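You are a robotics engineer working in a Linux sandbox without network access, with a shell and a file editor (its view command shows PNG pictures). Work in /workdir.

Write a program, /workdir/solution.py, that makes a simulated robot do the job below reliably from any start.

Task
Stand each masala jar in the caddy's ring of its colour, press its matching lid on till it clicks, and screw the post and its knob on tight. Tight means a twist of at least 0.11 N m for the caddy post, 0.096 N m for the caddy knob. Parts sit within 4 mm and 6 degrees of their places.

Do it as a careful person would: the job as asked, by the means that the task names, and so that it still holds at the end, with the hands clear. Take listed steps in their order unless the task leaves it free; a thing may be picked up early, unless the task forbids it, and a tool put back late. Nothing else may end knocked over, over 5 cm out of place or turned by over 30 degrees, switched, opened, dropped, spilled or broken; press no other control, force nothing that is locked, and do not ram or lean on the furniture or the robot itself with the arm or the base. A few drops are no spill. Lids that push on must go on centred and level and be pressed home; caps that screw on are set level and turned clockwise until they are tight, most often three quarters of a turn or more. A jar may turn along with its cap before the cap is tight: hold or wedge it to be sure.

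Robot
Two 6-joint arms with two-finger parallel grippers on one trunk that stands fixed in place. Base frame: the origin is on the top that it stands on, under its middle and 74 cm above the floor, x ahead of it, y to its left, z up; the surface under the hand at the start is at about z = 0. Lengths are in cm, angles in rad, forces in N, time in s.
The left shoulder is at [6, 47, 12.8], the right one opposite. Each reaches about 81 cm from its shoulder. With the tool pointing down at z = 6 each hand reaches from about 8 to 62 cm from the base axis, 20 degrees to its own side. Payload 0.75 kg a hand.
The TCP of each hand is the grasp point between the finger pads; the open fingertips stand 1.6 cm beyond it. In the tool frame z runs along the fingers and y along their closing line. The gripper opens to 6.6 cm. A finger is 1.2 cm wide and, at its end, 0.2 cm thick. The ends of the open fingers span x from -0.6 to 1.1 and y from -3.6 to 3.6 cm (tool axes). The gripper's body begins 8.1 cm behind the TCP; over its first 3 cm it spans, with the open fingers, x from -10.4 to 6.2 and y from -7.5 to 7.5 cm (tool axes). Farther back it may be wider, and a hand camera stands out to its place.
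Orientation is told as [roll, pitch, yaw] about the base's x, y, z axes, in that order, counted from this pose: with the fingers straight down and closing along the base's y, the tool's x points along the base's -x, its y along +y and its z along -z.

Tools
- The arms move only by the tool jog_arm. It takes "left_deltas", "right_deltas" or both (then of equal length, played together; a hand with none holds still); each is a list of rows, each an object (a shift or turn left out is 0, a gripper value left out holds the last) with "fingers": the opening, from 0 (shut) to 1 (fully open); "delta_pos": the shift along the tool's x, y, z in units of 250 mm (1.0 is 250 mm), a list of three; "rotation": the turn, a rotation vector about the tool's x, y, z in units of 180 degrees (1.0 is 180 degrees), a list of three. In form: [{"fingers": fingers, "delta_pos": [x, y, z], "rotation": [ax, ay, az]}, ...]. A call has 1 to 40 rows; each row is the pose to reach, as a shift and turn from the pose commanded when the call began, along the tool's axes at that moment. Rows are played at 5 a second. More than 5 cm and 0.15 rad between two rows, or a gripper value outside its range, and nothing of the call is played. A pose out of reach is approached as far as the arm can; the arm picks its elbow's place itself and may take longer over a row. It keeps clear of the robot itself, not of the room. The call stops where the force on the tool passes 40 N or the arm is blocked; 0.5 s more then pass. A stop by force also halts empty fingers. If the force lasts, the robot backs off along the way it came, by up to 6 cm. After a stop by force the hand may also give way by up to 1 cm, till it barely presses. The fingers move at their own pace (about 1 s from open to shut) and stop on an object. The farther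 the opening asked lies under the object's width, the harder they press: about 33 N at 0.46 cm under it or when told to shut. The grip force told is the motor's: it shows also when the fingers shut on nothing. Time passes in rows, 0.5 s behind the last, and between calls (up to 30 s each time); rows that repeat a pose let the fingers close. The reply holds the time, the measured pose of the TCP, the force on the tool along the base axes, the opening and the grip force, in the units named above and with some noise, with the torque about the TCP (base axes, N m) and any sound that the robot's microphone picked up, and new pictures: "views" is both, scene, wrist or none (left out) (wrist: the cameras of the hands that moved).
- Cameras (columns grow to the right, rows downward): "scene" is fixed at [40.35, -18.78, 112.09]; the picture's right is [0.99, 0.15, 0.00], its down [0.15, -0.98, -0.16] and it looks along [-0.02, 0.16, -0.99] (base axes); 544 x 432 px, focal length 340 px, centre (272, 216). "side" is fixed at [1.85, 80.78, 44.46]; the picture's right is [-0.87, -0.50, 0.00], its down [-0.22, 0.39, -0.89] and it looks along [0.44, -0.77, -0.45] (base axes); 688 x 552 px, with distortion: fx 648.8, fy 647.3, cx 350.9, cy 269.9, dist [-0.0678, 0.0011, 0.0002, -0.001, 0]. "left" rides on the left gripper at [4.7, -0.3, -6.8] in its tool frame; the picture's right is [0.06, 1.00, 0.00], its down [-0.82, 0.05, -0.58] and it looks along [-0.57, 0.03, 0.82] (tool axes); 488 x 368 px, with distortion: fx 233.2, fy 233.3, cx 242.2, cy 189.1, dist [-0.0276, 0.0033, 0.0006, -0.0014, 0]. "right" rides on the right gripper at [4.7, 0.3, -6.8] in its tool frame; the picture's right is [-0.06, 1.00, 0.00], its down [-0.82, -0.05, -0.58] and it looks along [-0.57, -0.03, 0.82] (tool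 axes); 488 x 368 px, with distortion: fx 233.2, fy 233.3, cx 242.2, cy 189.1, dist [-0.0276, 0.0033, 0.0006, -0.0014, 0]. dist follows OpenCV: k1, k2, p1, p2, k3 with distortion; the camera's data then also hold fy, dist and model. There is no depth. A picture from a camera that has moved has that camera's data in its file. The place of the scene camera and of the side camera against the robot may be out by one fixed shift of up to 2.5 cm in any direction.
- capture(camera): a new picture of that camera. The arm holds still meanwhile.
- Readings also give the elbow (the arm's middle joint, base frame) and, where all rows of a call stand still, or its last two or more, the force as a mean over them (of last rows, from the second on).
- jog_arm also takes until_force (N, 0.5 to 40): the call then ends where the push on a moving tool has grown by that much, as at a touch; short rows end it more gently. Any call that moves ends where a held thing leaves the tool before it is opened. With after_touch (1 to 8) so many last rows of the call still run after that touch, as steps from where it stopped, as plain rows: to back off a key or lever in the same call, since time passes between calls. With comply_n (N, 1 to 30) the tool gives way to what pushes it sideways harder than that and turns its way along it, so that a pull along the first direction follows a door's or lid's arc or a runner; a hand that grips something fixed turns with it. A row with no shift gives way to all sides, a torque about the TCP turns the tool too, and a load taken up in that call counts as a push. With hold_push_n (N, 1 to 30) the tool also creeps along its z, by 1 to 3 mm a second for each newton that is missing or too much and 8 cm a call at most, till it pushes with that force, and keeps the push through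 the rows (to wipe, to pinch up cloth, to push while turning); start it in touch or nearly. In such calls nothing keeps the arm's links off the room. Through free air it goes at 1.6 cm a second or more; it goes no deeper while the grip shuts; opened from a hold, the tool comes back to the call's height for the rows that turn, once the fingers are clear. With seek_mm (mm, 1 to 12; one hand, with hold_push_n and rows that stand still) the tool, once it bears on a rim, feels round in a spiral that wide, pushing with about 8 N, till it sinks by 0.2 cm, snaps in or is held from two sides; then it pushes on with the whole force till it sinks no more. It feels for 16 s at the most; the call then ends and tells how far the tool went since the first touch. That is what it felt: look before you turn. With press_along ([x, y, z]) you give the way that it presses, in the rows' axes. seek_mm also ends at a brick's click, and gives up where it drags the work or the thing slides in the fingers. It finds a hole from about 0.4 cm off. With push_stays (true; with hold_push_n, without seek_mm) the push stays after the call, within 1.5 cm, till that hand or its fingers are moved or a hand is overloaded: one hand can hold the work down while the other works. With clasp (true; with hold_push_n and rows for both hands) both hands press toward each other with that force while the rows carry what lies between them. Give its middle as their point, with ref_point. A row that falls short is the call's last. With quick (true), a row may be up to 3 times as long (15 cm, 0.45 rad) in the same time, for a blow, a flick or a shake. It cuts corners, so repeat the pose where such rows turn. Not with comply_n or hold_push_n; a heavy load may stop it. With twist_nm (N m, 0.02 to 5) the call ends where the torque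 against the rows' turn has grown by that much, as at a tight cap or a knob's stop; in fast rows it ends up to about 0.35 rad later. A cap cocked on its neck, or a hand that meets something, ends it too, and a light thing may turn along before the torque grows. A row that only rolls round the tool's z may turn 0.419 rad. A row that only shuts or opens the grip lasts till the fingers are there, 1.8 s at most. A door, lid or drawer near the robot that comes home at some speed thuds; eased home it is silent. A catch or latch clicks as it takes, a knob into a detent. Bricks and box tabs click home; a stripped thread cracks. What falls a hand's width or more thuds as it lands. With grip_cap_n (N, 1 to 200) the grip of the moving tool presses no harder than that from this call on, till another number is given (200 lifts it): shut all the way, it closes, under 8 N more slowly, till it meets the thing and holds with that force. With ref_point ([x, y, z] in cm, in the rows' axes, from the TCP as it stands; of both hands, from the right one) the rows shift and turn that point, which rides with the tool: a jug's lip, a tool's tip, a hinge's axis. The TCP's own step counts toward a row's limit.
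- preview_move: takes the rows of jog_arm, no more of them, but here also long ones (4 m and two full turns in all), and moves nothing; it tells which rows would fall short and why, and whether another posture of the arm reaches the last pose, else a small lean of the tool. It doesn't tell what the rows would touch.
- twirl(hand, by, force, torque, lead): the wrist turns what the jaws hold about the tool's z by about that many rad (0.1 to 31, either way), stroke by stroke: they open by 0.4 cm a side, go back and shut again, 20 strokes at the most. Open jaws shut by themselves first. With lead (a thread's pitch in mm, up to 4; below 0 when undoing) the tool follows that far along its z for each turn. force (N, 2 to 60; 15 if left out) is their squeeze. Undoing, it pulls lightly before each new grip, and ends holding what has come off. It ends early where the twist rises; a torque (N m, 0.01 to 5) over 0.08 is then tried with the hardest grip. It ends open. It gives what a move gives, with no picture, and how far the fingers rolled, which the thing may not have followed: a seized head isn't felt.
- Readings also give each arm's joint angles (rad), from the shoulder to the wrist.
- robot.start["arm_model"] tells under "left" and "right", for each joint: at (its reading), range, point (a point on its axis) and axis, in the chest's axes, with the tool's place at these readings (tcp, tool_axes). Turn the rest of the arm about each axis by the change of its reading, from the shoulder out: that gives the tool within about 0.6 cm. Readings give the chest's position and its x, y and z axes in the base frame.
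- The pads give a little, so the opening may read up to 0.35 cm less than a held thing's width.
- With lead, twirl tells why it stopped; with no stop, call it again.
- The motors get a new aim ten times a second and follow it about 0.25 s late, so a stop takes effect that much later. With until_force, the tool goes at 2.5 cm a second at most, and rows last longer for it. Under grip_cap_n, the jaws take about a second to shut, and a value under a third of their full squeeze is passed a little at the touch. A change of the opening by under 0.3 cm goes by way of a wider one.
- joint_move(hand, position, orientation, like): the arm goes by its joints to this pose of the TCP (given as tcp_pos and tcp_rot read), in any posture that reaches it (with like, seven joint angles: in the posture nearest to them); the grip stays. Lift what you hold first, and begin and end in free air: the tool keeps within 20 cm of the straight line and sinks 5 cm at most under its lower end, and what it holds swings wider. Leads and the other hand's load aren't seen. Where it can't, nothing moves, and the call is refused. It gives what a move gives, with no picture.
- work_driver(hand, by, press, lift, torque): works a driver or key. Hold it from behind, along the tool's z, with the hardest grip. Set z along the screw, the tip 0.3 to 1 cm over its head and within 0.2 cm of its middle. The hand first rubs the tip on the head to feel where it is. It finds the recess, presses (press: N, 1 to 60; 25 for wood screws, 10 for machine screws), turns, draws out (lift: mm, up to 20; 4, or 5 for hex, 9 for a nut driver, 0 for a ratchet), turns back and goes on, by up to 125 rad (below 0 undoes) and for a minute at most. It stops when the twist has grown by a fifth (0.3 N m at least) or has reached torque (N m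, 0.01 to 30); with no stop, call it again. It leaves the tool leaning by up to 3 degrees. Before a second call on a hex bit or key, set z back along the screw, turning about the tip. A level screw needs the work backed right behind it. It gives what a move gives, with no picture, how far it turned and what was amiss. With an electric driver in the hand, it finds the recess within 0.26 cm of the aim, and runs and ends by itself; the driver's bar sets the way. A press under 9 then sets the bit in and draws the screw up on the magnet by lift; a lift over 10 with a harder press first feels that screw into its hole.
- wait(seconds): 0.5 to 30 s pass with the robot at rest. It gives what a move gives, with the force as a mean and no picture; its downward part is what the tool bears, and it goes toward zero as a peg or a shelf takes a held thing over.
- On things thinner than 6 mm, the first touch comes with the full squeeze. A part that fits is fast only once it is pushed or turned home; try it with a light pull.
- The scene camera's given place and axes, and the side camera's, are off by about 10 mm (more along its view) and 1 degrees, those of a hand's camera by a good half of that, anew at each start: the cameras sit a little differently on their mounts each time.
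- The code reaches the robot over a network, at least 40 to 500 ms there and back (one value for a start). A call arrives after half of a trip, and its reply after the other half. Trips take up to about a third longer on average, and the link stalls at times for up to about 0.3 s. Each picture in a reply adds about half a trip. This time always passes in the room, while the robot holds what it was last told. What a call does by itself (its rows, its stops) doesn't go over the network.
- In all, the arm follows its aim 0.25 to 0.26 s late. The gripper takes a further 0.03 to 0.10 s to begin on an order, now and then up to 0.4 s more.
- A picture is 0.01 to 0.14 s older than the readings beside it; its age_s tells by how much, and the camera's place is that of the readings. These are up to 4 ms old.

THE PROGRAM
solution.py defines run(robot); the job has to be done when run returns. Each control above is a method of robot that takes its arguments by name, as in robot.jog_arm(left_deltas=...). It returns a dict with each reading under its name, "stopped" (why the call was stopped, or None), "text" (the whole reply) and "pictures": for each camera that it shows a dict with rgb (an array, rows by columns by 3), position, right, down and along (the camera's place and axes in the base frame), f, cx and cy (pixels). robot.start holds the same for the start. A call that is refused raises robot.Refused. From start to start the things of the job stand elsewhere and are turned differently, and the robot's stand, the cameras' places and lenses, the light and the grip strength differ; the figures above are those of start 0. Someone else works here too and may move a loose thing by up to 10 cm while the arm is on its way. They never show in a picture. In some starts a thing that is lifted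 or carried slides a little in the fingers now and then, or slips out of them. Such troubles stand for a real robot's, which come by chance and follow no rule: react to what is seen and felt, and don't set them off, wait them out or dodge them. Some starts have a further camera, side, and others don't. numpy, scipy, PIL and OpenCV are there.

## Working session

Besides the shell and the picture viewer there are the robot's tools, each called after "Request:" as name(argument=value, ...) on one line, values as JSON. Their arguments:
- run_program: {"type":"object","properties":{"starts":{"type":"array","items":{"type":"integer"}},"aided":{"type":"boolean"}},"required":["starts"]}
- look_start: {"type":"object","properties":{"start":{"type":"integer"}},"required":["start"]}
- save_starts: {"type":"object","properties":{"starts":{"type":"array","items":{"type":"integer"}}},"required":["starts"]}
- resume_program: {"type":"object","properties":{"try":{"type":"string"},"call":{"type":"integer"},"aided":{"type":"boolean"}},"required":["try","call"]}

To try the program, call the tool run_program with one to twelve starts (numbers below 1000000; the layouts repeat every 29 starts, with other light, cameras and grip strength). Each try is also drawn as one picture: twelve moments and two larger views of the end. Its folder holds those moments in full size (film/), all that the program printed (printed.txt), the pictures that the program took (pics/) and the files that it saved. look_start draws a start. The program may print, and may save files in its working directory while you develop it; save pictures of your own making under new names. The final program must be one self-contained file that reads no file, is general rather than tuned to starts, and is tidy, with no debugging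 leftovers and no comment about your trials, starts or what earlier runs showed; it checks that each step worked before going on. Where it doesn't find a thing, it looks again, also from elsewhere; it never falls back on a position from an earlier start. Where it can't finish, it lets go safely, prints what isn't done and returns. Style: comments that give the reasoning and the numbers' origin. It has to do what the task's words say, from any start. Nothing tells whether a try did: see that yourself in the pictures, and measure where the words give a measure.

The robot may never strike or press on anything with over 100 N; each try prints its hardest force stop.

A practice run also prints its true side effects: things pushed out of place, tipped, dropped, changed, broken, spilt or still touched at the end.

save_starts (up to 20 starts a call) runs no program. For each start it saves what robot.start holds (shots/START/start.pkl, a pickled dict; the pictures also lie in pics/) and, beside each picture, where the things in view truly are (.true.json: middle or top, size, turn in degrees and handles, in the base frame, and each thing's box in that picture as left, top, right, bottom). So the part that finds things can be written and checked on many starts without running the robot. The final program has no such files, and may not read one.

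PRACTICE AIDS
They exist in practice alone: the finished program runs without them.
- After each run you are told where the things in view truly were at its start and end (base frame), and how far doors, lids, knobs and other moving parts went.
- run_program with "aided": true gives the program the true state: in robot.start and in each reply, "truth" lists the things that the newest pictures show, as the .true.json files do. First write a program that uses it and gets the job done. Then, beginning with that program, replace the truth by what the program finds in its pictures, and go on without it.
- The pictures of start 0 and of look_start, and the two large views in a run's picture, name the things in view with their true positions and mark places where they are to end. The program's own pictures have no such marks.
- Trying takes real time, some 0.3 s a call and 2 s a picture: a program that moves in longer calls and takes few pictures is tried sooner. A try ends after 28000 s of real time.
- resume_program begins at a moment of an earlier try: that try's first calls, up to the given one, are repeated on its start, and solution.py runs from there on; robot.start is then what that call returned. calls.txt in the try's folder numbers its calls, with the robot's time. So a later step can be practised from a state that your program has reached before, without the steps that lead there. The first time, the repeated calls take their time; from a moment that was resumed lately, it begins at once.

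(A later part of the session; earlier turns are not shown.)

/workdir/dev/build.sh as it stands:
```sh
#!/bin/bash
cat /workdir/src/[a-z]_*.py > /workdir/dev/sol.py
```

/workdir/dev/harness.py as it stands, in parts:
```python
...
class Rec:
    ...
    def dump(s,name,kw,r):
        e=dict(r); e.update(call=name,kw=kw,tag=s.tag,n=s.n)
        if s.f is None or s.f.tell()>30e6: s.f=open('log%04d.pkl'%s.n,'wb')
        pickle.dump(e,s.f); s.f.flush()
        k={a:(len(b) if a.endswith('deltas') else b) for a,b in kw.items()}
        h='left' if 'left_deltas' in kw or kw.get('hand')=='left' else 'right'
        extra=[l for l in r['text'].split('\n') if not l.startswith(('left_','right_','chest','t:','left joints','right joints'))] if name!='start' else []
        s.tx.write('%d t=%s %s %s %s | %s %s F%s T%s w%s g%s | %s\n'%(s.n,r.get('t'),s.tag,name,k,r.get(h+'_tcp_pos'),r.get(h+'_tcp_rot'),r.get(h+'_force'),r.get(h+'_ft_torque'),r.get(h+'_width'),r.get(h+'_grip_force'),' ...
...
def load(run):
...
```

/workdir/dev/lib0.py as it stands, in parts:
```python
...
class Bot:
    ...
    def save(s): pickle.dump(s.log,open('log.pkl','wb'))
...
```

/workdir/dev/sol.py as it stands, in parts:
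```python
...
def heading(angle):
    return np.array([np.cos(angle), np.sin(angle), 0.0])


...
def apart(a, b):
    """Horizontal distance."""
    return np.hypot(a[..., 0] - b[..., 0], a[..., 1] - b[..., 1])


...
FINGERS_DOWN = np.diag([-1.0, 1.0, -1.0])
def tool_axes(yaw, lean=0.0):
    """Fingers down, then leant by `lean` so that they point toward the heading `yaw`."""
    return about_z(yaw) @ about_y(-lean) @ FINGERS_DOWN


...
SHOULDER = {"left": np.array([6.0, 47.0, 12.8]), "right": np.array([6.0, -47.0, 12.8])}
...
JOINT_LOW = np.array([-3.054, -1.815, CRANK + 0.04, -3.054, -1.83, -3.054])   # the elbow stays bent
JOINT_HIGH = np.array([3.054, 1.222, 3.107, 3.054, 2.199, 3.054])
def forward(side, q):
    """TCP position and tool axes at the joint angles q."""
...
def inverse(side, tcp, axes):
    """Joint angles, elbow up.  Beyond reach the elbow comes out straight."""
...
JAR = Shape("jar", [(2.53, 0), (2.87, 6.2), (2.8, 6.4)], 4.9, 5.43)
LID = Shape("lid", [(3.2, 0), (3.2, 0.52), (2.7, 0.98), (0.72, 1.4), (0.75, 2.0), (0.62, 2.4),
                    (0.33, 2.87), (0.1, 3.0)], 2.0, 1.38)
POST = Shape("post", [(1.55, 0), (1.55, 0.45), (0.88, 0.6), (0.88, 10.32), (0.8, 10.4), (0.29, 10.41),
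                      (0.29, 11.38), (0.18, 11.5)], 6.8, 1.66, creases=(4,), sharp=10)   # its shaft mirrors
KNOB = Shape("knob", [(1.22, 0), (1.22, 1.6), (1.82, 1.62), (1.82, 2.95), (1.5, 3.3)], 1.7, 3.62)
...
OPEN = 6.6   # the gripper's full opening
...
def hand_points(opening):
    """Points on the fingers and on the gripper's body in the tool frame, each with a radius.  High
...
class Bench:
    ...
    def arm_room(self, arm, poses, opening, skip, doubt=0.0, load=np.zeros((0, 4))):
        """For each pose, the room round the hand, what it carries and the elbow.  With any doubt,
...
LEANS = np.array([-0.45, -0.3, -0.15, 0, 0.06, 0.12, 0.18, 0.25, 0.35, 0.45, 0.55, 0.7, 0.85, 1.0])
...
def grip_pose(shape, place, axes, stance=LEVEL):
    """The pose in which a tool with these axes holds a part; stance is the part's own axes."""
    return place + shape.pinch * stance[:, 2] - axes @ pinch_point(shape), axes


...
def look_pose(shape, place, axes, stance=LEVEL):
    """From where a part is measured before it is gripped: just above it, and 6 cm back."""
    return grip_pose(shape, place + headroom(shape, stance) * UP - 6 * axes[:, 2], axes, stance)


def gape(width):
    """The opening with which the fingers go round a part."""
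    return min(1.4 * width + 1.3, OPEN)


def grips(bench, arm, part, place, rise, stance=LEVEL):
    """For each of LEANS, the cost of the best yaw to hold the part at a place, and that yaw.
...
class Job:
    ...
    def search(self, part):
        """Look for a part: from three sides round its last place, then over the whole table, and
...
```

```bash
cd /workdir; cat > tmp/p2.py <<'EOF'
import sys; sys.path.insert(0,'/workdir/dev')
from harness import *
from sol import *
D=pickle.load(open('/workdir/runs/058_start1015/prev.pkl','rb'))
S=SHOULDER['right']
rows=[]
for p,ax,w,par,t in D:
    if 'every row' in t: rows.append((p,ax,w,par,0,0))
    elif "row 3 (row 3: the arm would meet" in t: rows.append((p,ax,w,par,1,float(re.search(r'short by ([\d.]+)',t)[1])))
print(len(D),len(rows),sum(r[4] for r in rows))
G=[]
for p,ax,w,par,bad,sh in rows:
    hand=hand_points(w); P=p+hand[:,:3]@ax.T
    g=np.maximum(apart(P,S)-11.3,P[:,2]-8.6).min()
    G.append((g,bad,sh,*par,w))
G=np.array(G)
for lo,hi in [(-1,-.3),(-.3,0),(0,.3),(.3,.6),(.6,1),(1,1.5),(1.5,2),(2,3),(3,9)]:
    m=(G[:,0]>=lo)&(G[:,0]<hi); print(lo,hi,m.sum(),G[m,1].mean().round(2) if m.any() else '', [ (w,G[m&(G[:,-1]==w),1].mean().round(2)) for w in (1.4,3.2,6.6) if (m&(G[:,-1]==w)).any()])
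print('bad with guard>0.3')
for r in G[(G[:,0]>.3)&(G[:,1]==1)][:60]: print(np.round(r,2), 'rel yaw %.2f'%(r[6]-r[3]))
pickle.dump(rows,open('/workdir/tmp/rows58.pkl','wb'))
EOF
python3 tmp/p2.py
```

```text
1100 975 415
-1 -0.3 145 0.9 [(1.4, np.float64(0.96)), (3.2, np.float64(0.89)), (6.6, np.float64(0.81))]
-0.3 0 103 0.75 [(1.4, np.float64(0.72)), (3.2, np.float64(0.93)), (6.6, np.float64(0.65))]
0 0.3 116 0.56 [(1.4, np.float64(0.79)), (3.2, np.float64(0.64)), (6.6, np.float64(0.1))]
0.3 0.6 94 0.52 [(1.4, np.float64(0.72)), (3.2, np.float64(0.47)), (6.6, np.float64(0.37))]
0.6 1 135 0.32 [(1.4, np.float64(0.6)), (3.2, np.float64(0.2)), (6.6, np.float64(0.09))]
1 1.5 124 0.24 [(1.4, np.float64(0.44)), (3.2, np.float64(0.21)), (6.6, np.float64(0.03))]
1.5 2 125 0.14 [(1.4, np.float64(0.29)), (3.2, np.float64(0.05)), (6.6, np.float64(0.03))]
2 3 112 0.03 [(1.4, np.float64(0.04)), (3.2, np.float64(0.0)), (6.6, np.float64(0.05))]
3 9 21 0.0 [(1.4, np.float64(0.0)), (3.2, np.float64(0.0)), (6.6, np.float64(0.0))]
bad with guard>0.3
[ 0.31  1.    1.1  -0.83 13.22  6.84 -0.44 -0.29 -0.    1.4 ] rel yaw 0.39
[ 0.44  1.    0.7  -0.06 13.59  2.92 -0.63 -0.7   0.    1.4 ] rel yaw -0.58
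[ 1.2   1.    0.4   0.39 14.86  7.55  1.17 -0.04  0.    1.4 ] rel yaw 0.77
[ 1.21  1.    0.5  -0.16 15.09  7.    1.55  0.63 -0.24  3.2 ] rel yaw 1.71
[ 0.97  1.    1.6  -0.03 13.87  4.04 -1.74 -0.25  0.43  1.4 ] rel yaw -1.72
[ 1.66  1.    0.9   0.26 15.04  6.49 -1.19 -0.69  0.    1.4 ] rel yaw -1.45
[ 0.58  1.    0.7  -0.24 13.78  6.12  2.29  0.5  -0.    3.2 ] rel yaw 2.53
[ 0.43  1.    1.9   0.77 13.51  5.49 -0.03 -0.63  0.    1.4 ] rel yaw -0.80
[ 0.72  1.    1.    0.13 14.51  8.46 -1.31 -0.62 -0.23  1.4 ] rel yaw -1.44
[ 0.61  1.    0.5   1.35 15.52  6.6  -0.8  -0.28  0.    1.4 ] rel yaw -2.15
[ 0.35  1.    1.6   0.84 14.98  6.24 -0.26  0.3   0.04  3.2 ] rel yaw -1.09
[ 1.52  1.    0.5   0.93 15.45  7.18  2.87 -0.16  0.    1.4 ] rel yaw 1.94
[ 1.07  1.    0.7   0.32 16.35  5.44  1.93 -0.47  0.    3.2 ] rel yaw 1.61
[ 1.96  1.    1.3   1.02 13.11 11.92  1.65  0.75 -0.14  6.6 ] rel yaw 0.64
[ 0.83  1.    3.3   0.08 13.31 10.24  0.64  0.81 -0.    1.4 ] rel yaw 0.56
[ 0.65  1.    1.   -0.14 14.54  6.8   1.77  0.49 -0.2   3.2 ] rel yaw 1.91
[ 1.04  1.    1.9  -0.74 16.07  4.01 -2.87  0.05  0.    1.4 ] rel yaw -2.13
[ 0.8   1.    0.4   0.95 16.26  6.   -0.76 -0.16 -0.    3.2 ] rel yaw -1.71
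[ 0.52  1.    2.5  -0.77 14.29  4.34  0.85  0.27 -0.18  1.4 ] rel yaw 1.62
[ 0.8   1.    1.5   0.65 15.1   6.77  1.81  0.28 -0.    1.4 ] rel yaw 1.16
[ 1.04  1.    0.6  -0.63 14.54  4.24 -2.83  0.28  0.42  3.2 ] rel yaw -2.20
[ 0.91  1.    0.7  -0.26 12.4  10.39 -0.03  0.63 -0.    3.2 ] rel yaw 0.23
[ 0.58  1.    0.8  -0.65 14.67  4.88  0.08 -0.25 -0.    1.4 ] rel yaw 0.72
[ 1.08  1.    1.9  -0.76 14.36  7.1   0.57 -0.38 -0.17  1.4 ] rel yaw 1.34
[ 1.21  1.    0.9   1.03 14.13  5.52  2.84  0.71 -0.44  1.4 ] rel yaw 1.82
[ 0.49  1.    0.8  -0.79 13.54  9.89 -1.67  0.51  0.    3.2 ] rel yaw -0.88
[ 0.34  1.    0.5   1.18 15.41  8.45  1.75  0.73 -0.    6.6 ] rel yaw 0.57
[ 1.34  1.    1.9  -0.57 15.85  5.11 -2.02  0.07  0.    1.4 ] rel yaw -1.45
[ 0.64  1.    1.2   1.59 14.96  6.08  2.48  0.04  0.02  1.4 ] rel yaw 0.89
[ 1.13  1.    0.5   1.46 16.05  2.63  2.77 -0.42 -0.    1.4 ] rel yaw 1.31
[ 0.64  1.    1.8  -0.88 16.32  5.92 -3.17 -0.19 -0.19  1.4 ] rel yaw -2.30
[ 0.32  1.    0.4  -0.78 13.91 10.35  0.11  0.58 -0.    6.6 ] rel yaw 0.89
[ 1.21  1.    1.    0.94 16.21  2.75  2.52 -0.   -0.    1.4 ] rel yaw 1.58
[ 0.77  1.    1.   -0.79 16.05  3.73 -1.59  0.08  0.11  1.4 ] rel yaw -0.79
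[ 0.97  1.    1.5  -0.34 15.15  5.73 -2.    0.65  0.    1.4 ] rel yaw -1.66
[ 2.12  1.    0.8  -0.88 14.34 10.71  1.97 -0.33  0.12  6.6 ] rel yaw 2.85
[ 0.38  1.    4.4   1.49 12.73  9.34 -1.3  -0.68 -0.    6.6 ] rel yaw -2.79
[ 0.49  1.    0.4   0.31 15.75  6.63  2.57 -0.34 -0.    3.2 ] rel yaw 2.27
[ 0.34  1.    0.6   0.02 15.55  5.86  2.47 -0.18  0.    1.4 ] rel yaw 2.46
[ 1.18  1.    1.6  -0.43 16.37  3.14 -2.27  0.25  0.    1.4 ] rel yaw -1.84
[ 1.85  1.    0.8  -0.91 15.68  6.38  0.28 -0.16 -0.18  1.4 ] rel yaw 1.19
[ 1.27  1.    1.5  -0.66 15.74  5.17 -2.18 -0.64  0.    1.4 ] rel yaw -1.51
[ 0.95  1.    1.5  -0.46 14.58  8.4   0.84  0.13  0.    1.4 ] rel yaw 1.30
[ 0.84  1.    1.1  -0.49 14.6   8.77  1.71 -0.09  0.21  1.4 ] rel yaw 2.20
[ 1.28  1.    4.9   0.16 13.92  9.47  3.14 -0.61  0.39  1.4 ] rel yaw 2.98
[ 0.34  1.    2.5  -0.11 15.46  3.85  1.97  0.18  0.16  1.4 ] rel yaw 2.09
[ 0.73  1.    1.5   0.91 14.06  7.52 -0.69 -0.19 -0.    1.4 ] rel yaw -1.60
[ 1.96  1.    0.7  -0.49 16.32  4.34  1.38  0.63  0.    1.4 ] rel yaw 1.86
[ 0.3   1.    1.7   0.37 12.99  9.69 -0.94  0.27 -0.39  1.4 ] rel yaw -1.31
[ 0.4   1.    0.5  -0.78 13.84  3.95 -1.4  -0.37  0.    1.4 ] rel yaw -0.62
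[ 0.87  1.    2.   -0.83 14.34  7.01 -1.98 -0.49  0.    1.4 ] rel yaw -1.15
[ 0.42  1.    0.4   0.07 14.51  3.46 -2.39  0.35 -0.    3.2 ] rel yaw -2.46
[ 2.09  1.    0.8  -0.92 16.03  5.13 -2.76  0.77 -0.    1.4 ] rel yaw -1.85
[ 1.51  1.    2.   -0.49 14.31 11.04 -2.8  -0.57 -0.46  3.2 ] rel yaw -2.31
[ 2.7   1.    0.6  -0.63 15.63  4.46 -2.   -0.39  0.44  1.4 ] rel yaw -1.36
[ 0.4   1.    0.9   0.31 14.29  7.87  1.31 -0.32 -0.    3.2 ] rel yaw 1.00
[ 0.33  1.    1.8   0.44 14.14  7.83  0.55  0.66 -0.    3.2 ] rel yaw 0.11
[ 0.9   1.    0.5   1.39 14.68  9.41 -1.09 -0.67 -0.    3.2 ] rel yaw -2.48
[ 1.03  1.    0.8  -0.99 13.88  9.5   0.98 -0.06  0.04  1.4 ] rel yaw 1.96
[ 1.25  1.    0.9  -0.52 14.9   2.92 -2.5   0.76 -0.    1.4 ] rel yaw -1.98
```

```bash
cd /workdir; cat > tmp/p3.py <<'EOF'
import sys; sys.path.insert(0,'/workdir/dev')
from harness import *
from sol import *
rows=[(r[0],r[1],r[2],r[4],'right') for r in pickle.load(open('/workdir/tmp/rows58.pkl','rb'))]
D=pickle.load(open('/workdir/runs/045_start0/prev.pkl','rb'))
print([np.round(x,2) if not isinstance(x,str) else x[:50] for x in D[0]])
def guard(p,ax,w,side,R=11.3,T=8.6):
    hand=hand_points(w); P=p+hand[:,:3]@ax.T
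    return np.maximum(apart(P,SHOULDER[side])-R,P[:,2]-T).min()
bad=np.array([r[3] for r in rows])
for name,wf in (('own',lambda w:w),('open',lambda w:6.6)):
    best=[]
    for R in np.arange(10.2,13,.2):
        for T in np.arange(7.6,11,.4):
            g=np.array([guard(p,ax,wf(w),s,R,T) for p,ax,w,b,s in rows]) if False else None
    Ps=[p+hand_points(wf(w))[:,:3]@ax.T for p,ax,w,b,s in rows]; Ps=np.array(Ps); d=apart(Ps,SHOULDER['right']); z=Ps[...,2]
    for R in np.arange(10.2,13,.1):
        for T in np.arange(7.6,11,.2):
            g=np.maximum(d-R,z-T).min(1); best.append((((g<0)!=bad).mean(),R,T))
    print(name,sorted(best)[:3])
# real stops
stops=[('right',[17.95, -36.16, 8.4],[0.038, -0.274, -0.704],3.19),('right',[18.6, -36.6, 7.41],[0.031, -0.279, -0.875],3.19),('left',[18.57, 66.1, 5.01],[0.105, 0.578, -2.663],6.59),
('left',[12.21, 36.16, 10.38],[0.026, -0.588, 2.777],3.58),('left',[11.87, 36.44, 10.05],[0.037, -0.567, 1.38],3.56),('left',[11.86, 36.6, 10.09],[-0.019, 0.185, -1.051],3.58),('right',[19.0, -51.43, 6.88],[0.023, -0.679, -2.752],3.27)]
for s,p,e,w in stops:
    ax=Rotation.from_euler('xyz',e).as_matrix()@FINGERS_DOWN
    print(s,p,'own %.2f open %.2f'%(guard(np.array(p),ax,w,s),guard(np.array(p),ax,6.6,s)))
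EOF
python3 tmp/p3.py
```

```text
[array([20.47, 35.39,  1.  ]), array([[ 0.78,  0.26, -0.58],
       [ 0.21, -0.97, -0.15],
       [-0.6 ,  0.  , -0.8 ]]), np.float64(3.4), array([-0.68, 18.55,  9.  , -2.88,  0.64]), 'every row is in reach']
own [(np.float64(0.2194871794871795), np.float64(11.699999999999994), np.float64(8.8)), (np.float64(0.22153846153846155), np.float64(11.799999999999994), np.float64(8.8)), (np.float64(0.22153846153846155), np.float64(11.899999999999993), np.float64(8.8))]
open [(np.float64(0.13743589743589743), np.float64(11.199999999999996), np.float64(8.600000000000001)), (np.float64(0.13948717948717948), np.float64(11.299999999999995), np.float64(8.600000000000001)), (np.float64(0.14051282051282052), np.float64(11.099999999999996), np.float64(8.600000000000001))]
right [17.95, -36.16, 8.4] own 1.73 open 0.23
right [18.6, -36.6, 7.41] own 1.31 open 0.39
left [18.57, 66.1, 5.01] own 0.05 open 0.05
left [12.21, 36.16, 10.38] own -0.05 open -0.09
left [11.87, 36.44, 10.05] own -0.29 open -0.24
left [11.86, 36.6, 10.09] own 0.01 open 0.04
right [19.0, -51.43, 6.88] own 0.34 open -0.65
```

```bash
cd /workdir; cat > tmp/p4.py <<'EOF'
import sys; sys.path.insert(0,'/workdir/dev')
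from harness import *
from sol import *
rows=pickle.load(open('/workdir/tmp/rows58.pkl','rb'))
S=SHOULDER['right']; bad=np.array([r[4] for r in rows])>0
Ps=np.array([p+hand_points(6.6)[:,:3]@ax.T for p,ax,*_ in rows]); d=apart(Ps,S); z=Ps[...,2]
G=np.maximum(d-11.3,z-8.6); g=G.min(1); k=G.argmin(1); n=np.arange(len(g))
bear=np.arctan2(Ps[n,k,1]-S[1],Ps[n,k,0]-S[0]); zz=Ps[n,k,2]; dd=d[n,k]
def thr(m):
    if m.sum()<8: return None
    ts=np.arange(-1.5,3,.05); e=[((g[m]<t)!=bad[m]).mean() for t in ts]; e=np.array(e); return round(ts[e==e.min()].mean(),2),round(e.min(),2),m.sum()
for lo in np.arange(-1.3,1.9,.2): m=(bear>=lo)&(bear<lo+.2)&(zz<8); print('bear %.1f'%lo,thr(m))
for lo in np.arange(0,13,1): m=(zz>=lo)&(zz<lo+1); print('z',lo,thr(m))
H=hand_points(6.6)
for i in range(len(H)):
    m=k==i
    if m.sum(): print(H[i],m.sum(),bad[m].mean().round(2),thr(m))
EOF
python3 tmp/p4.py
```

```text
bear -1.3 (np.float64(-0.3), np.float64(0.06), np.int64(17))
bear -1.1 (np.float64(0.33), np.float64(0.05), np.int64(20))
bear -0.9 (np.float64(0.0), np.float64(0.0), np.int64(30))
bear -0.7 (np.float64(0.73), np.float64(0.0), np.int64(42))
bear -0.5 (np.float64(0.23), np.float64(0.0), np.int64(35))
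bear -0.3 (np.float64(-0.05), np.float64(0.03), np.int64(36))
bear -0.1 (np.float64(-0.36), np.float64(0.12), np.int64(41))
bear 0.1 (np.float64(-0.3), np.float64(0.09), np.int64(33))
bear 0.3 (np.float64(0.08), np.float64(0.0), np.int64(32))
bear 0.5 (np.float64(0.0), np.float64(0.02), np.int64(40))
bear 0.7 (np.float64(-0.05), np.float64(0.03), np.int64(38))
bear 0.9 (np.float64(-0.8), np.float64(0.06), np.int64(35))
bear 1.1 (np.float64(-0.52), np.float64(0.12), np.int64(43))
bear 1.3 (np.float64(-0.89), np.float64(0.17), np.int64(24))
bear 1.5 (np.float64(-0.2), np.float64(0.09), np.int64(23))
bear 1.7 (np.float64(-0.32), np.float64(0.0), np.int64(8))
z 0 None
z 1 (np.float64(-0.75), np.float64(0.0), np.int64(10))
z 2 (np.float64(-0.74), np.float64(0.08), np.int64(26))
z 3 (np.float64(0.03), np.float64(0.0), np.int64(21))
z 4 (np.float64(-0.24), np.float64(0.2), np.int64(30))
z 5 (np.float64(-0.09), np.float64(0.04), np.int64(73))
z 6 (np.float64(-0.09), np.float64(0.1), np.int64(152))
z 7 (np.float64(-0.07), np.float64(0.16), np.int64(187))
z 8 (np.float64(0.1), np.float64(0.24), np.int64(208))
z 9 (np.float64(-0.55), np.float64(0.11), np.int64(187))
z 10 (np.float64(-0.02), np.float64(0.06), np.int64(69))
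z 11 (np.float64(0.48), np.float64(0.0), np.int64(10))
z 12 None
[-0.3  -3.44  1.62  0.  ] 84 0.25 (np.float64(-0.17), np.float64(0.07), np.int64(84))
[ 0.8  -3.44  1.62  0.  ] 112 0.19 (np.float64(-0.88), np.float64(0.09), np.int64(112))
[-0.6  -4.05  0.3   0.  ] 29 0.48 (np.float64(0.19), np.float64(0.1), np.int64(29))
[ 1.1  -4.05  0.3   0.  ] 38 0.45 (np.float64(0.08), np.float64(0.11), np.int64(38))
[-1.1  -4.65 -1.    0.  ] 57 0.58 (np.float64(-0.1), np.float64(0.18), np.int64(57))
[ 1.35 -4.65 -1.    0.  ] 51 0.57 (np.float64(0.15), np.float64(0.16), np.int64(51))
[-2.  -3.3 -3.3  0. ] 6 0.33 None
[-2.  -5.7 -3.3  0. ] 41 0.46 (np.float64(-0.17), np.float64(0.22), np.int64(41))
[ 2.  -3.3 -3.3  0. ] 22 0.23 (np.float64(0.35), np.float64(0.09), np.int64(22))
[ 2.  -5.7 -3.3  0. ] 39 0.64 (np.float64(-0.15), np.float64(0.08), np.int64(39))
[-2.7 -3.3 -5.5  0. ] 6 0.33 None
[-2.7 -6.3 -5.5  0. ] 2 1.0 None
[ 2.7 -3.3 -5.5  0. ] 4 0.0 None
[ 2.7 -6.3 -5.5  0. ] 2 1.0 None
[ 6.2 -1.2 -6.2  0.7] 30 0.23 (np.float64(0.55), np.float64(0.13), np.int64(30))
[-10.4  -2.5  -9.5   0.7] 2 1.0 None
[-0.3   3.44  1.62  0.  ] 66 0.3 (np.float64(0.0), np.float64(0.08), np.int64(66))
[0.8  3.44 1.62 0.  ] 112 0.32 (np.float64(-0.15), np.float64(0.1), np.int64(112))
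[-0.6   4.05  0.3   0.  ] 17 0.82 (np.float64(0.0), np.float64(0.12), np.int64(17))
[1.1  4.05 0.3  0.  ] 39 0.54 (np.float64(0.1), np.float64(0.18), np.int64(39))
[-1.1   4.65 -1.    0.  ] 47 0.72 (np.float64(0.25), np.float64(0.11), np.int64(47))
[ 1.35  4.65 -1.    0.  ] 50 0.58 (np.float64(0.0), np.float64(0.16), np.int64(50))
[-2.   3.3 -3.3  0. ] 5 0.6 None
[-2.   5.7 -3.3  0. ] 29 0.72 (np.float64(-0.1), np.float64(0.07), np.int64(29))
[ 2.   3.3 -3.3  0. ] 16 0.31 (np.float64(0.26), np.float64(0.06), np.int64(16))
[ 2.   5.7 -3.3  0. ] 42 0.64 (np.float64(-0.45), np.float64(0.1), np.int64(42))
[-2.7  3.3 -5.5  0. ] 3 0.0 None
[-2.7  6.3 -5.5  0. ] 1 1.0 None
[ 2.7  3.3 -5.5  0. ] 6 0.0 None
[ 2.7  6.3 -5.5  0. ] 3 0.33 None
[ 6.2  1.2 -6.2  0.7] 12 0.08 (np.float64(-0.5), np.float64(0.0), np.int64(12))
[-10.4   2.5  -9.5   0.7] 2 0.5 None
```

```bash
cd /workdir; ls runs/057_start1015/pics | awk -F_ '$1>=233 && $1<=240' | head; ls runs/057_start1015/ov | awk -F. '$1>=233 && $1<=240'; ls runs/057_start1015/pics | head -5; ls runs/057_start1015/pics | wc -l
```

```text
234_left.json
234_left.png
238_left.json
238_left.png
233.jpg
234.jpg
235.jpg
237.jpg
000_left.json
000_left.png
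000_right.json
000_right.png
000_scene.json
328
```

```bash
cd /workdir; cat > tmp/p5.py <<'EOF'
import sys; sys.path.insert(0,'/workdir/dev')
from watch import *
job=pickle.load(open('/workdir/runs/057_start1015/state_234.pkl','rb')); arm=job.arms[1]; bench=job.bench
part=bench.part(LID,'purple'); part.place=np.array([17.96,-53.3,-0.1]); print(bench.wall,arm.offsets)
costs,yaws=grips(bench,arm,part,part.place,6); print(np.c_[LEANS,costs,yaws])
def about_x(a):
    c,s=np.cos(a),np.sin(a); return np.array([[1,0,0],[0,c,-s],[0,s,c]])
out=[]
for side in (-.45,-.3,-.15,0,.15,.3,.45):
  for lean in np.arange(-1,1.01,.1):
    for yaw in np.arange(-3.1,3.2,.1):
        tcp,axes=grip_pose(LID,part.place,tool_axes(yaw,lean)@about_x(side)); q=inverse('right',tcp,axes)
        if not((q>JOINT_LOW+.12)&(q<JOINT_HIGH-.12)).all() or q[4]<.25: continue
        hand=hand_points(gape(LID.width)); P=tcp+hand[:,:3]@axes.T
        room=min(bench.room(P,hand[:,3],part),(P[:,2]-hand[:,3]).min())
        t,a=forward('right',q-arm.offsets); R=t+hand[:,:3]@a.T; guard=np.maximum(apart(R,arm.shoulder)-11.3,R[:,2]-8.6).min()
        look=bench.arm_room(arm,[look_pose(LID,part.place,axes)],OPEN,part)[0]
        out.append((side,lean,yaw,room,guard,look,bench.arm_room(arm,[(tcp,axes)],gape(LID.width),part)[0]))
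out=np.array(out)
for side in np.unique(out[:,0]):
    o=out[out[:,0]==side]; o=o[np.argsort(-o[:,6])][:6]; print(o)
EOF
python3 tmp/p5.py
```

```text
73.13705380393947 [ 0.035 -0.003  0.013 -0.066 -0.024 -0.11 ]
[[ -0.45   43.988   0.562]
 [ -0.3    63.889   0.737]
 [ -0.15   66.005   0.911]
 [  0.     62.656   1.261]
 [  0.06   82.79    1.959]
 [  0.12  108.864   1.959]
 [  0.18   99.632  -2.579]
 [  0.25   86.583  -2.579]
 [  0.35   63.334  -2.405]
 [  0.45   52.229  -2.579]
 [  0.55   36.99   -2.579]
 [  0.7    23.541  -2.579]
 [  0.85   26.008  -2.579]
 [  1.     34.124  -2.405]]
[[-0.45   0.5    3.     0.612  0.304  2.682  0.304]
 [-0.45   0.6    3.     0.492  0.248  2.645  0.248]
 [-0.45   0.7    3.     0.385  0.202  2.477  0.202]
 [-0.45   0.4    2.9    0.101  0.566  2.131  0.101]
 [-0.45   0.6    3.1    0.647  0.052  2.414  0.052]
 [-0.45   0.7    3.1    0.672 -0.002  2.752 -0.002]]
[[-0.3   -0.7    0.9   -0.024 -0.324  1.703 -0.324]
 [-0.3   -0.8    0.9    0.167 -0.375  1.93  -0.375]
 [-0.3   -0.6    1.     0.323 -0.385  1.346 -0.385]
 [-0.3   -0.5    1.    -0.276 -0.399  1.078 -0.399]
 [-0.3   -0.8    0.8   -0.429 -0.223  1.285 -0.429]
 [-0.3   -0.7    1.     0.842 -0.44   1.165 -0.44 ]]
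[[-0.15  -0.7    0.7   -0.318 -0.285  1.458 -0.318]
 [-0.15  -0.8    0.7    0.183 -0.332  2.034 -0.332]
 [-0.15  -0.7    0.8    0.508 -0.434  1.174 -0.434]
 [-0.15  -0.6    0.8   -0.072 -0.439  1.084 -0.439]
 [-0.15  -0.8    0.8    0.671 -0.474  1.439 -0.474]
 [-0.15  -0.8    0.9    0.671 -0.651  0.835 -0.651]]
[[ 0.     0.9   -2.7   -0.11  -0.143  1.899 -0.143]
 [ 0.     0.7   -2.6   -0.199 -0.24   1.674 -0.24 ]
 [ 0.    -0.8    0.5    0.118 -0.265  2.182 -0.265]
 [ 0.     0.8   -2.6    0.266 -0.287  2.007 -0.287]
 [ 0.    -0.7    0.5   -0.297 -0.222  1.556 -0.297]
 [ 0.     0.9   -2.6    0.708 -0.321  2.32  -0.321]]
[[ 0.15  -0.7    0.3    0.006 -0.135  1.992 -0.135]
 [ 0.15  -0.8    0.3    0.284 -0.175  2.399 -0.175]
 [ 0.15   0.9   -2.5   -0.058 -0.217  2.005 -0.217]
 [ 0.15   1.    -2.5    0.05  -0.236  2.651 -0.236]
 [ 0.15  -0.6    0.3   -0.286 -0.08   1.561 -0.286]
 [ 0.15   0.7   -2.4   -0.238 -0.287  1.544 -0.287]]
[[ 0.3   -0.5    0.1    0.316  0.089  1.819  0.089]
 [ 0.3   -0.4    0.1    0.205  0.068  1.401  0.068]
 [ 0.3   -0.6    0.1    0.425  0.025  2.218  0.025]
 [ 0.3   -0.8    0.     0.004  0.154  1.777  0.004]
 [ 0.3   -0.6    0.     0.004  0.232  1.777  0.004]
 [ 0.3   -0.7    0.     0.004  0.187  1.777  0.004]]
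[[ 0.45  -0.3   -0.2    0.466  0.551  2.276  0.466]
 [ 0.45  -0.2   -0.2    0.601  0.388  1.858  0.388]
 [ 0.45  -0.3   -0.1    0.646  0.302  1.659  0.302]
 [ 0.45  -0.4   -0.1    0.634  0.284  2.057  0.284]
 [ 0.45  -0.4   -0.2    0.271  0.481  2.411  0.271]
 [ 0.45  -0.5   -0.1    0.634  0.212  2.436  0.212]]
```

View /workdir/runs/057_start1015/ov/235.jpg

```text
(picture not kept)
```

```bash
cd /workdir; grep -H "out of reach" runs/0[2-5]*/replies.txt | grep -v "robot's body" | cut -c1-120,200-420 | tail -30
cat > tmp/p6.py <<'EOF'
import sys; sys.path.insert(0,'/workdir/dev')
from watch import *
job=pickle.load(open('/workdir/runs/057_start1015/state_234.pkl','rb')); bench=job.bench
for p in bench.parts:
    if p.seat is None: p.place=None
print(bench.middle,bench.wall)
for arm in job.arms: arm.offsets*=0
for shape in (LID,JAR,KNOB,POST):
  part=bench.part(shape,'purple' if shape in(LID,JAR) else None)
  for arm in job.arms[1:]:
    print(shape.name,arm.side)
    for d in (10.2+shape.radius,11.2+shape.radius,12.7+shape.radius):
        row=[]
        for b in np.arange(-1.2,1.81,.3):
            pl=arm.shoulder*[1,1,0]+d*heading(b)
            if 62.5+pl[1]<shape.radius: row.append('   -     '); continue
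            c,y=grips(bench,arm,part,pl,6); row.append('%4.0f/%4.1f'%(min(c.min(),999),LEANS[c.argmin()]))
        print('%.1f'%d,' '.join(row))
    row=[]
    for x in range(22,72,5):
        pl=np.array([x,-62.5+shape.radius+.5,0]); c,y=grips(bench,arm,part,pl,6); row.append('%4.0f/%4.1f'%(min(c.min(),999),LEANS[c.argmin()]))
    print('wall',' '.join(row))
EOF
time python3 tmp/p6.py
```

```text
runs/040_start118/replies.txt:701 t=1636.2 pick jog_arm {'right_deltas': 21, 'views': 'wrist'} | [60.66, -29.13, 23.22] ght hand out of reach, approached as far as the arm can: row 12 (row 12: the arm is stretched; short by 1.1 cm and 0.035 rad)
runs/040_start119/replies.txt:729 t=1421.7 bring_over jog_arm {'left_deltas': 17, 'views': 'wrist'} | [43.03, 9.54, 22.1eft hand out of reach, approached as far as the arm can: row 13 (row 13: the arm is stretched; short by 3.0 cm and 0.035 rad)
runs/041_start147/replies.txt:457 t=825.4 pick jog_arm {'right_deltas': 10, 'views': 'wrist'} | [62.96, -38.38, 25.5] [0 hand out of reach, approached as far as the arm can: row 6 (row 6: the arm is stretched; short by 1.2 cm and 0.0 rad)
runs/041_start148/replies.txt:500 t=983.0 screw jog_arm {'left_deltas': 3, 'views': 'wrist'} | [39.46, 3.85, 16.18] [-0.and out of reach, approached as far as the arm can: row 1 (row 1: the arm is stretched; short by 0.0 cm and 0.052 rad)
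runs/049_start129/replies.txt:221 t=422.8 press_lid jog_arm {'left_deltas': 5, 'views': 'wrist'} | [44.14, -1.57, 12.13]| left hand out of reach, approached as far as the arm can: row 1 (row 1: the arm is stretched; short by 1.9 cm and 0.052 rad)
[37.387  4.08  -0.023] 73.13705380393947
lid right
13.4    -        73/ 1.0   21/ 1.0    5/ 0.7    0/-0.3    0/-0.3    1/-0.5    1/-0.5    1/-0.5    1/-0.5    1/-0.5
14.4    -        69/ 1.0   16/ 1.0    3/-0.5    0/-0.1    0/-0.1    0/-0.3    1/-0.5    1/-0.5    1/-0.5    1/-0.5
15.9    -         -        10/ 1.0    1/-0.5    0/-0.1    0/-0.1    0/-0.3    0/-0.3    1/-0.5    1/-0.5    1/-0.5
wall   60/ 0.8   47/ 0.8   50/ 0.8   47/ 0.8   47/ 0.8   49/ 0.8   50/ 0.8   48/ 0.8   47/ 0.8   54/ 1.0
jar right
13.1  129/ 0.8   88/-0.5   59/ 0.8   19/-0.5    0/-0.1    0/-0.3    1/-0.5    2/-0.5   12/-0.5   21/-0.5   18/-0.5
14.1    -        90/ 0.8   42/ 1.0    7/-0.5    0/-0.1    0/-0.1    1/-0.5    1/-0.5    1/-0.5    2/-0.5    2/-0.5
15.6    -        99/ 0.8   23/ 0.8    2/-0.5    0/ 0.0    0/-0.1    0/-0.3    1/-0.5    1/-0.5    1/-0.5    1/-0.5
wall   61/ 0.8   56/ 0.8   66/ 0.8   59/ 0.8   59/ 0.8   63/ 0.8   65/ 0.8   62/ 0.8   60/ 0.8   73/ 1.0
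knob right
12.0  158/-0.5  128/ 0.8   86/ 0.7   37/-0.3    5/-0.3    5/-0.3    6/-0.5    6/-0.5    6/-0.5    8/-0.5    6/-0.5
13.0  151/-0.5  103/ 0.8   55/ 0.8   25/-0.5    1/-0.3    1/-0.3    1/-0.5    1/-0.5    1/-0.5    1/-0.5    1/-0.5
14.5  174/ 0.8   95/ 0.8   25/ 1.0    4/ 0.7    0/-0.1    0/-0.1    1/-0.3    1/-0.5    1/-0.5    1/-0.5    1/-0.5
wall   87/ 0.8   90/ 0.8   92/ 0.8   92/ 0.8   86/ 0.8   90/ 0.8   94/ 0.8   95/ 0.8   92/ 0.8  102/ 0.8
post right
11.8  115/ 1.0   76/ 0.8   58/ 0.7   36/-0.1   20/-0.3   20/-0.3   21/-0.5   40/-0.5   46/ 0.6   47/ 0.7   46/ 0.6
12.8  103/ 1.0   57/ 1.0   33/ 1.0   17/ 0.6    2/-0.3    2/-0.3    2/-0.5   17/ 0.6   17/ 0.6   19/ 0.7   19/ 0.7
14.2  131/ 0.8   52/ 1.0    6/ 0.8    2/-0.5    0/-0.1    0/-0.1    1/-0.5    2/-0.5    2/ 0.6    3/ 0.7    3/ 0.6
wall   95/ 0.8   98/ 0.8   98/ 0.8   99/ 0.8   96/ 0.8   97/ 0.8   99/ 0.8  101/ 0.8   99/ 0.8  107/ 1.0
real	0m52.355s
user	0m51.935s
sys	0m0.045s
```

```bash
cd /workdir; ls shots | head -40 | tr '\n' ' '; cat > tmp/p7.py <<'EOF'
import json,glob,numpy as np
np.set_printoptions(precision=1,suppress=True,linewidth=200)
P={}
for d in sorted(glob.glob('/workdir/shots/*')):
    s=int(d.split('/')[-1]); T={}
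    for f in glob.glob(d+'/pics/*.true.json'):
        J=json.load(open(f)); J=J if isinstance(J,list) else J.get('things',J)
        for t in J: T[(t['name'],tuple(np.round(t['centre'],0)))]=t
    P[s%29]=[(k[0],np.array(t['centre'])) for k,t in T.items()]
print(len(P))
A=np.array([c for L in P.values() for n,c in L if 'caddy' not in n])
print(len(A),'y min',np.sort(A[:,1])[:25]); print('y max',np.sort(A[:,1])[-25:]); print('x max',np.sort(A[:,0])[-25:]); print('x min',np.sort(A[:,0])[:25])
for s in (47,-47): print(np.sort(np.hypot(A[:,0]-6,A[:,1]-s))[:25])
np.save('/workdir/tmp/allparts.npy',A)
EOF
python3 tmp/p7.py
cat > tmp/p8.py <<'EOF'
import glob,re,numpy as np
for f in sorted(glob.glob('/workdir/runs/0[3-5]*/detail.txt')):
    last={}; out=[]; cur=None
    for l in open(f):
        m=re.match(r'\[(\d+) t=.*\] trip (.*\S)',l)
        if m: cur=m[2]; n=m[1]
        m=re.search(r'plan \w+ lean.*from \[(.*?)\] wait (.*)',l)
        if m:
            p=np.array(m[1].split(),float)
            if cur in last and last[cur][1]=='None' and np.hypot(*(p-last[cur][0])[:2])>3 and int(n)-last[cur][2]<8: out.append('%s %s->%s (%.1f)'%(cur,np.round(last[cur][0][:2]),np.round(p[:2]),np.hypot(*(p-last[cur][0])[:2])))
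            last[cur]=(p,m[2].strip(),int(n))
    if len(last)>12: print(f.split('/')[-2],out)
EOF
python3 tmp/p8.py
```

```text
0 1 10 11 12 13 14 15 16 17 18 19 2 20 21 22 23 24 25 26 27 28 3 4 5 6 7 8 9 29
435 y min [-65.2 -63.3 -60.6 -59.7 -59.3 -58.9 -58.4 -58.2 -57.8 -56.3 -55.9 -55.5 -54.6 -53.4 -52.5 -52.3 -52.1 -51.9 -51.4 -51.2 -51.2 -50.9 -50.8 -50.2 -49.7]
y max [45.8 45.8 46.  46.2 46.4 46.6 47.4 47.5 47.6 47.8 49.  49.3 52.2 52.5 52.5 52.7 52.7 52.8 53.9 54.1 54.6 54.9 55.  56.2 56.6]
x max [57.4 58.2 58.2 58.3 58.4 58.7 59.3 60.2 60.3 60.4 60.5 61.1 61.3 62.2 62.8 63.3 63.5 63.5 64.  64.2 64.2 64.3 64.3 65.6 66. ]
x min [ 6.9  7.2  7.8  8.1  8.3  8.8  8.9  9.7  9.7  9.7 10.3 10.6 10.9 11.1 11.4 11.5 12.1 12.3 12.4 12.6 13.1 13.2 13.2 13.3 13.3]
[14.5 15.7 16.2 16.3 16.3 16.5 16.5 17.4 17.6 17.7 17.9 17.9 18.6 18.8 19.4 19.5 19.6 19.8 20.1 20.1 20.4 20.5 20.6 20.7 21.4]
[13.2 13.5 13.8 13.9 14.3 14.9 15.4 15.7 16.5 16.6 17.  17.1 17.8 17.8 18.2 18.3 18.6 18.7 18.8 19.2 19.6 19.6 19.9 20.3 20.7]
030_start101 []
030_start102 ['knob [39. -3.]->[34. -9.] (8.3)']
031_start103 ['blue jar [ 44. -18.]->[ 46. -24.] (5.6)']
031_start104 []
031_start105 ['yellow jar [ 30. -10.]->[17.  0.] (16.2)', 'yellow jar [17.  1.]->[13.  4.] (5.1)']
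031_start106 []
036_start103 []
036_start108 []
036_start109 []
036_start110 ['red lid [18.  6.]->[21. -0.] (6.9)']
038_start111 []
038_start112 []
038_start113 []
038_start121 []
039_start114 []
039_start115 ['blue jar [14. -9.]->[17. -0.] (8.8)']
039_start116 ['purple jar [16. 32.]->[12. 31.] (5.0)']
039_start117 []
040_start118 ['green jar [25. 57.]->[23. 67.] (10.9)']
040_start119 ['white jar [53.  3.]->[41. 12.] (15.1)']
041_start120 []
041_start122 ['orange lid [43. 44.]->[35. 40.] (8.3)']
041_start147 ['yellow jar [17. -1.]->[25.  4.] (9.2)']
041_start148 []
044_start123 []
044_start124 ['green jar [43. 54.]->[48. 55.] (5.5)']
044_start125 []
044_start126 ['red lid [10. 34.]->[ 6. 29.] (6.5)']
044_start127 ['yellow jar [22. 27.]->[28. 25.] (6.4)']
044_start128 ['blue jar [ 40. -34.]->[ 38. -42.] (8.4)']
049_start129 []
049_start130 ['red jar [17. -1.]->[16. -6.] (5.6)']
049_start131 []
049_start153 []
049_start155 []
049_start157 []
050_start129 ['red jar [ 52. -39.]->[ 55. -44.] (5.7)']
050_start130 ['red lid [ 9. 10.]->[ 9. 20.] (9.7)']
050_start200 []
050_start201 []
050_start202 []
050_start203 ['yellow jar [46. 33.]->[41. 35.] (5.9)']
050_start204 []
050_start205 []
051_start206 []
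051_start207 []
051_start208 ['pink jar [ 37. -41.]->[ 42. -34.] (8.3)']
051_start209 []
051_start210 []
051_start211 []
051_start212 []
051_start213 []
051_start214 []
051_start215 []
051_start216 []
051_start217 []
053_start1006 ['green jar [46. 31.]->[37. 29.] (9.1)']
053_start1007 []
057_start1002 []
057_start1005 []
057_start1012 []
057_start1013 []
057_start1014 []
057_start1015 ['purple lid [ 20. -46.]->[ 18. -53.] (7.7)']
057_start1016 []
057_start1017 ['red jar [ 47. -25.]->[ 46. -28.] (3.0)']
057_start1018 []
057_start1019 ['purple jar [32. 37.]->[38. 29.] (9.5)']
057_start1020 []
057_start1021 []
```

```bash
cd /workdir; cat > tmp/p9.py <<'EOF'
import sys; sys.path.insert(0,'/workdir/dev')
from watch import *
import json,glob
L={}
for d in sorted(glob.glob('/workdir/shots/*')):
    s=int(d.split('/')[-1]); T={}
    for f in glob.glob(d+'/pics/*.true.json'):
        J=json.load(open(f)); J=J if isinstance(J,list) else J.get('things',J)
        for t in J: T[(t['name'],tuple(np.round(t['centre'],0)))]=t
    L[s%29]=[(k[0],np.array(t['centre'])) for k,t in T.items()]
W=[];M=[]
for s,l in L.items():
    c=[p for n,p in l if 'caddy' in n][0]; M.append(c[:2])
    W+=[p[1]-(c[1]-62.5) for n,p in l]
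print(np.round(sorted(W)[:30],1)); print(np.array(M).T)
pickle.dump(L,open('/workdir/tmp/layouts.pkl','wb'))
job=pickle.load(open('/workdir/runs/057_start1015/state_234.pkl','rb')); bench=job.bench
for p in bench.parts:
    if p.seat is None: p.place=None
for arm in job.arms: arm.offsets*=0
arm=job.arms[1]
for shape in (LID,JAR,KNOB,POST):
    part=bench.part(shape,'purple' if shape in(LID,JAR) else None)
    for x in (25,45,62):
        row=[]
        for d in (3.2,4,5,6,7,8):
            pl=np.array([x,bench.middle[1]-62.5+d,0]); c,y=grips(bench,arm,part,pl,6); row.append('%4.0f/%4.1f/%4.1f'%(min(c.min(),999),LEANS[c.argmin()],y[c.argmin()]))
        print(shape.name,x,' '.join(row))
EOF
python3 tmp/p9.py
```

```text
[ 7.6  8.4  8.5  8.8  9.   9.3  9.5  9.6  9.7  9.7  9.7  9.8 10.1 10.6 10.7 10.7 10.8 10.8 10.8 11.2 11.5 11.7 12.  12.6 12.6 12.7 12.7 13.2 13.2 13.2]
[[ 38.1  33.2  37.4  39.6  32.2  34.6  39.6  39.4  35.   39.6  39.6  39.6  39.6  39.6  39.6  37.9  38.1  38.2  38.8  39.6  39.6  37.4  39.6  38.1  39.6  38.3  39.6  37.1  39.6]
 [  3.8  -2.3   3.8   3.5 -11.5  -1.5   3.5  -1.1   4.1  -6.5  -6.5 -11.5  -6.5  -6.5  -1.5  -6.1   3.4  -6.7   3.   -6.5   3.5   4.    3.5   3.9  -1.5   3.8  -6.5   3.5   3.5]]
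lid 25    4/ 0.8/-1.8    1/-0.5/ 1.4    1/-0.5/ 1.1    0/-0.3/ 1.1    0/-0.1/ 1.2    0/-0.1/ 0.9
lid 45    3/ 0.7/-1.6    1/-0.5/ 1.6    1/-0.5/ 1.1    0/-0.3/ 1.1    0/-0.1/ 1.1    0/-0.1/ 1.0
lid 62    3/ 0.7/-1.5    1/-0.5/ 1.6    1/-0.5/ 1.6    1/-0.3/ 1.6    0/-0.1/ 1.5    0/ 0.0/ 1.2
jar 25    3/ 0.7/-1.6    1/-0.5/ 1.5    1/-0.5/ 1.1    0/-0.3/ 1.1    0/-0.1/ 1.2    0/-0.1/ 0.9
jar 45    3/ 0.7/-1.6    1/-0.5/ 1.6    1/-0.5/ 1.1    0/-0.3/ 1.1    0/-0.1/ 1.1    0/-0.1/ 1.0
jar 62    3/ 0.7/-1.5    1/-0.5/ 1.6    1/-0.5/ 1.6    1/-0.3/ 1.6    1/-0.1/ 1.8    0/-0.1/ 1.9
knob 25    4/ 0.7/-1.8    2/-0.5/ 1.4    1/-0.5/ 1.1    1/-0.3/ 1.1    0/-0.1/ 1.2    0/-0.1/ 0.9
knob 45    3/ 0.7/-1.4    2/-0.5/ 1.6    1/-0.5/ 1.1    1/-0.3/ 1.1    0/-0.1/ 1.1    0/-0.1/ 1.0
knob 62    3/ 0.7/-1.4    2/-0.5/ 1.6    1/-0.5/ 1.6    1/-0.3/ 1.6    1/-0.1/ 1.5    0/ 0.0/ 1.2
post 25    3/ 0.7/-1.6    2/-0.5/ 1.5    1/-0.5/ 1.1    0/-0.3/ 1.1    0/-0.1/ 1.2    0/-0.1/ 1.0
post 45    3/ 0.7/-1.6    2/-0.5/ 1.6    1/-0.5/ 1.1    0/-0.3/ 1.1    0/-0.1/ 1.1    0/-0.1/ 1.0
post 62    2/ 0.7/-1.5    2/-0.5/ 1.6    1/-0.5/ 1.8    1/-0.3/ 1.8    1/-0.3/ 1.8    1/-0.1/ 2.0
```

```bash
cd /workdir; for x in 041_start148:500 049_start129:221 041_start147:457 040_start119:729; do r=${x%:*}; n=${x#*:}; sed -n "$((n)),$((n+3))p" runs/$r/replies.txt | cut -c1-330; echo; done; cat dev/e.sh; cat dev/sumup.py
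```

```text
499 t=981.0 screw jog_arm {'left_deltas': 4} | [39.46, 3.85, 16.16] [-0.009, 0.026, 1.128] F[3.1, -4.0, 11.4] T[0.21, 0.4, 0.41] w3.67 g20.0 | 
500 t=983.0 screw jog_arm {'left_deltas': 3, 'views': 'wrist'} | [39.46, 3.85, 16.18] [-0.009, 0.026, 1.129] F[-1.1, 1.0, -0.8] T[-0.05, -0.04, 0.03] w6.38 g0.0 | left hand out of reach, approached as far as the arm can: row 1 (row 1: the arm is stretched; short by 0.0 cm and 0.052 rad)
501 t=983.8 recover jog_arm {'left_deltas': 1} | [39.46, 3.85, 16.18] [-0.009, 0.026, 1.129] F[-1.3, 1.4, -0.6] T[-0.03, -0.05, 0.0] w6.38 g0.1 | 
502 t=984.8 recover jog_arm {'left_deltas': 1} | [39.46, 3.85, 16.18] [-0.009, 0.026, 1.129] F[-1.3, 0.5, -0.3] T[-0.03, -0.05, 0.04] w6.38 g0.1 | 

220 t=422.0 press_lid jog_arm {'left_deltas': 1} | [44.14, -1.56, 12.13] [-0.045, -0.211, -0.885] F[-3.0, 4.0, 0.3] T[-0.14, -0.13, 0.02] w3.24 g0.0 | 
221 t=422.8 press_lid jog_arm {'left_deltas': 5, 'views': 'wrist'} | [44.14, -1.57, 12.13] [-0.045, -0.213, -0.885] F[-2.8, 3.3, -0.3] T[-0.12, -0.06, -0.01] w3.24 g0.0 | left hand out of reach, approached as far as the arm can: row 1 (row 1: the arm is stretched; short by 1.9 cm and 0.052 rad)
222 t=423.7 recover jog_arm {'left_deltas': 1} | [44.14, -1.57, 12.13] [-0.045, -0.213, -0.885] F[-1.8, 4.2, -0.9] T[-0.11, -0.08, -0.01] w3.24 g0.0 | 
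223 t=425.7 recover jog_arm {'left_deltas': 1} | [44.14, -1.56, 11.87] [-0.045, -0.207, -0.885] F[-1.7, 2.0, -0.1] T[-0.16, -0.05, -0.01] w5.84 g0.0 | 

456 t=823.5 pick jog_arm {'right_deltas': 21, 'views': 'wrist'} | [64.59, -36.14, 10.88] [0.07, -0.755, 1.258] F[-5.7, -0.1, -0.1] T[-0.08, 0.14, 0.11] w6.58 g0.1 | 
457 t=825.4 pick jog_arm {'right_deltas': 10, 'views': 'wrist'} | [62.96, -38.38, 25.5] [0.024, -0.764, 1.313] F[-2.7, 0.2, 0.5] T[-0.03, -0.09, -0.1] w6.58 g0.1 | right hand out of reach, approached as far as the arm can: row 6 (row 6: the arm is stretched; short by 1.2 cm and 0.0 rad)
458 t=826.2 recover jog_arm {'right_deltas': 1} | [62.97, -38.45, 25.05] [0.049, -0.757, 1.293] F[-2.0, -0.4, 0.0] T[-0.03, -0.08, -0.12] w6.58 g0.0 | 
459 t=826.9 recover jog_arm {'right_deltas': 1} | [62.98, -38.45, 25.05] [0.049, -0.757, 1.293] F[-1.3, -0.3, -0.3] T[0.02, -0.12, -0.07] w6.58 g0.1 | 

728 t=1418.2 pick jog_arm {'left_deltas': 1} | [15.75, 0.51, 7.79] [-0.023, 0.009, -1.327] F[-0.2, 2.1, 4.6] T[0.05, -0.08, -0.02] w1.65 g28.5 | 
729 t=1421.7 bring_over jog_arm {'left_deltas': 17, 'views': 'wrist'} | [43.03, 9.54, 22.18] [-0.009, 0.012, -0.92] F[1.4, -1.2, 0.7] T[0.07, 0.12, 0.02] w1.65 g29.4 | left hand out of reach, approached as far as the arm can: row 13 (row 13: the arm is stretched; short by 3.0 cm and 0.035 rad)
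730 t=1422.5 recover jog_arm {'left_deltas': 1} | [43.01, 9.51, 22.14] [-0.009, 0.012, -0.92] F[2.6, -1.1, 0.1] T[0.14, 0.1, -0.02] w1.65 g29.4 | 
731 t=1423.4 recover jog_arm {'left_deltas': 2} | [43.02, 9.45, 21.09] [-0.01, 0.012, -0.922] F[9.6, -8.6, 3.0] T[0.12, 0.07, 0.03] w1.65 g28.9 | 

#!/bin/bash
cd /workdir; PYTHONPATH=dev:$PYTHONPATH python3 -c "from ed import *; import sys; exec(sys.stdin.read())" && bash dev/build.sh
"""one line for each run: peak twists of post and knob, worst seat miss, troubles"""
import sys,re,glob,numpy as np
for d in sorted(x for a in sys.argv[1:] for x in glob.glob('/workdir/runs/%s*'%a)):
    T=open(d+'/detail.txt').read().split('\n'); tw={'post':[],'knob':[]}; part=None; miss=[]; spiral={'post':0,'knob':0}
    for l in T:
        m=re.search(r'\] trip (.*)',l)
        if m: part=m[1]
        m=re.search(r'roll \S+ of 0.03 tw (\S+)',l)
        if m: tw[part].append(float(m[1]))
        if re.search(r'roll \S+ of -?0.50 ',l): spiral[part]+=1
        m=re.search(r'seat off \[(.*?)\]',l)
        if m: miss.append((round(float(np.hypot(*map(float,m[1].split()[:2]))),2),part))
    print(d[-12:],'post max %.2f last %.2f | knob max %.2f last %.2f'%(max(tw['post']),tw['post'][-1],max(tw['knob']),tw['knob'][-1]),'spiral',*spiral.values(),'worst seat',*max(miss),'troubles',sum('TROUBLE in trip' in l for l in T))
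```

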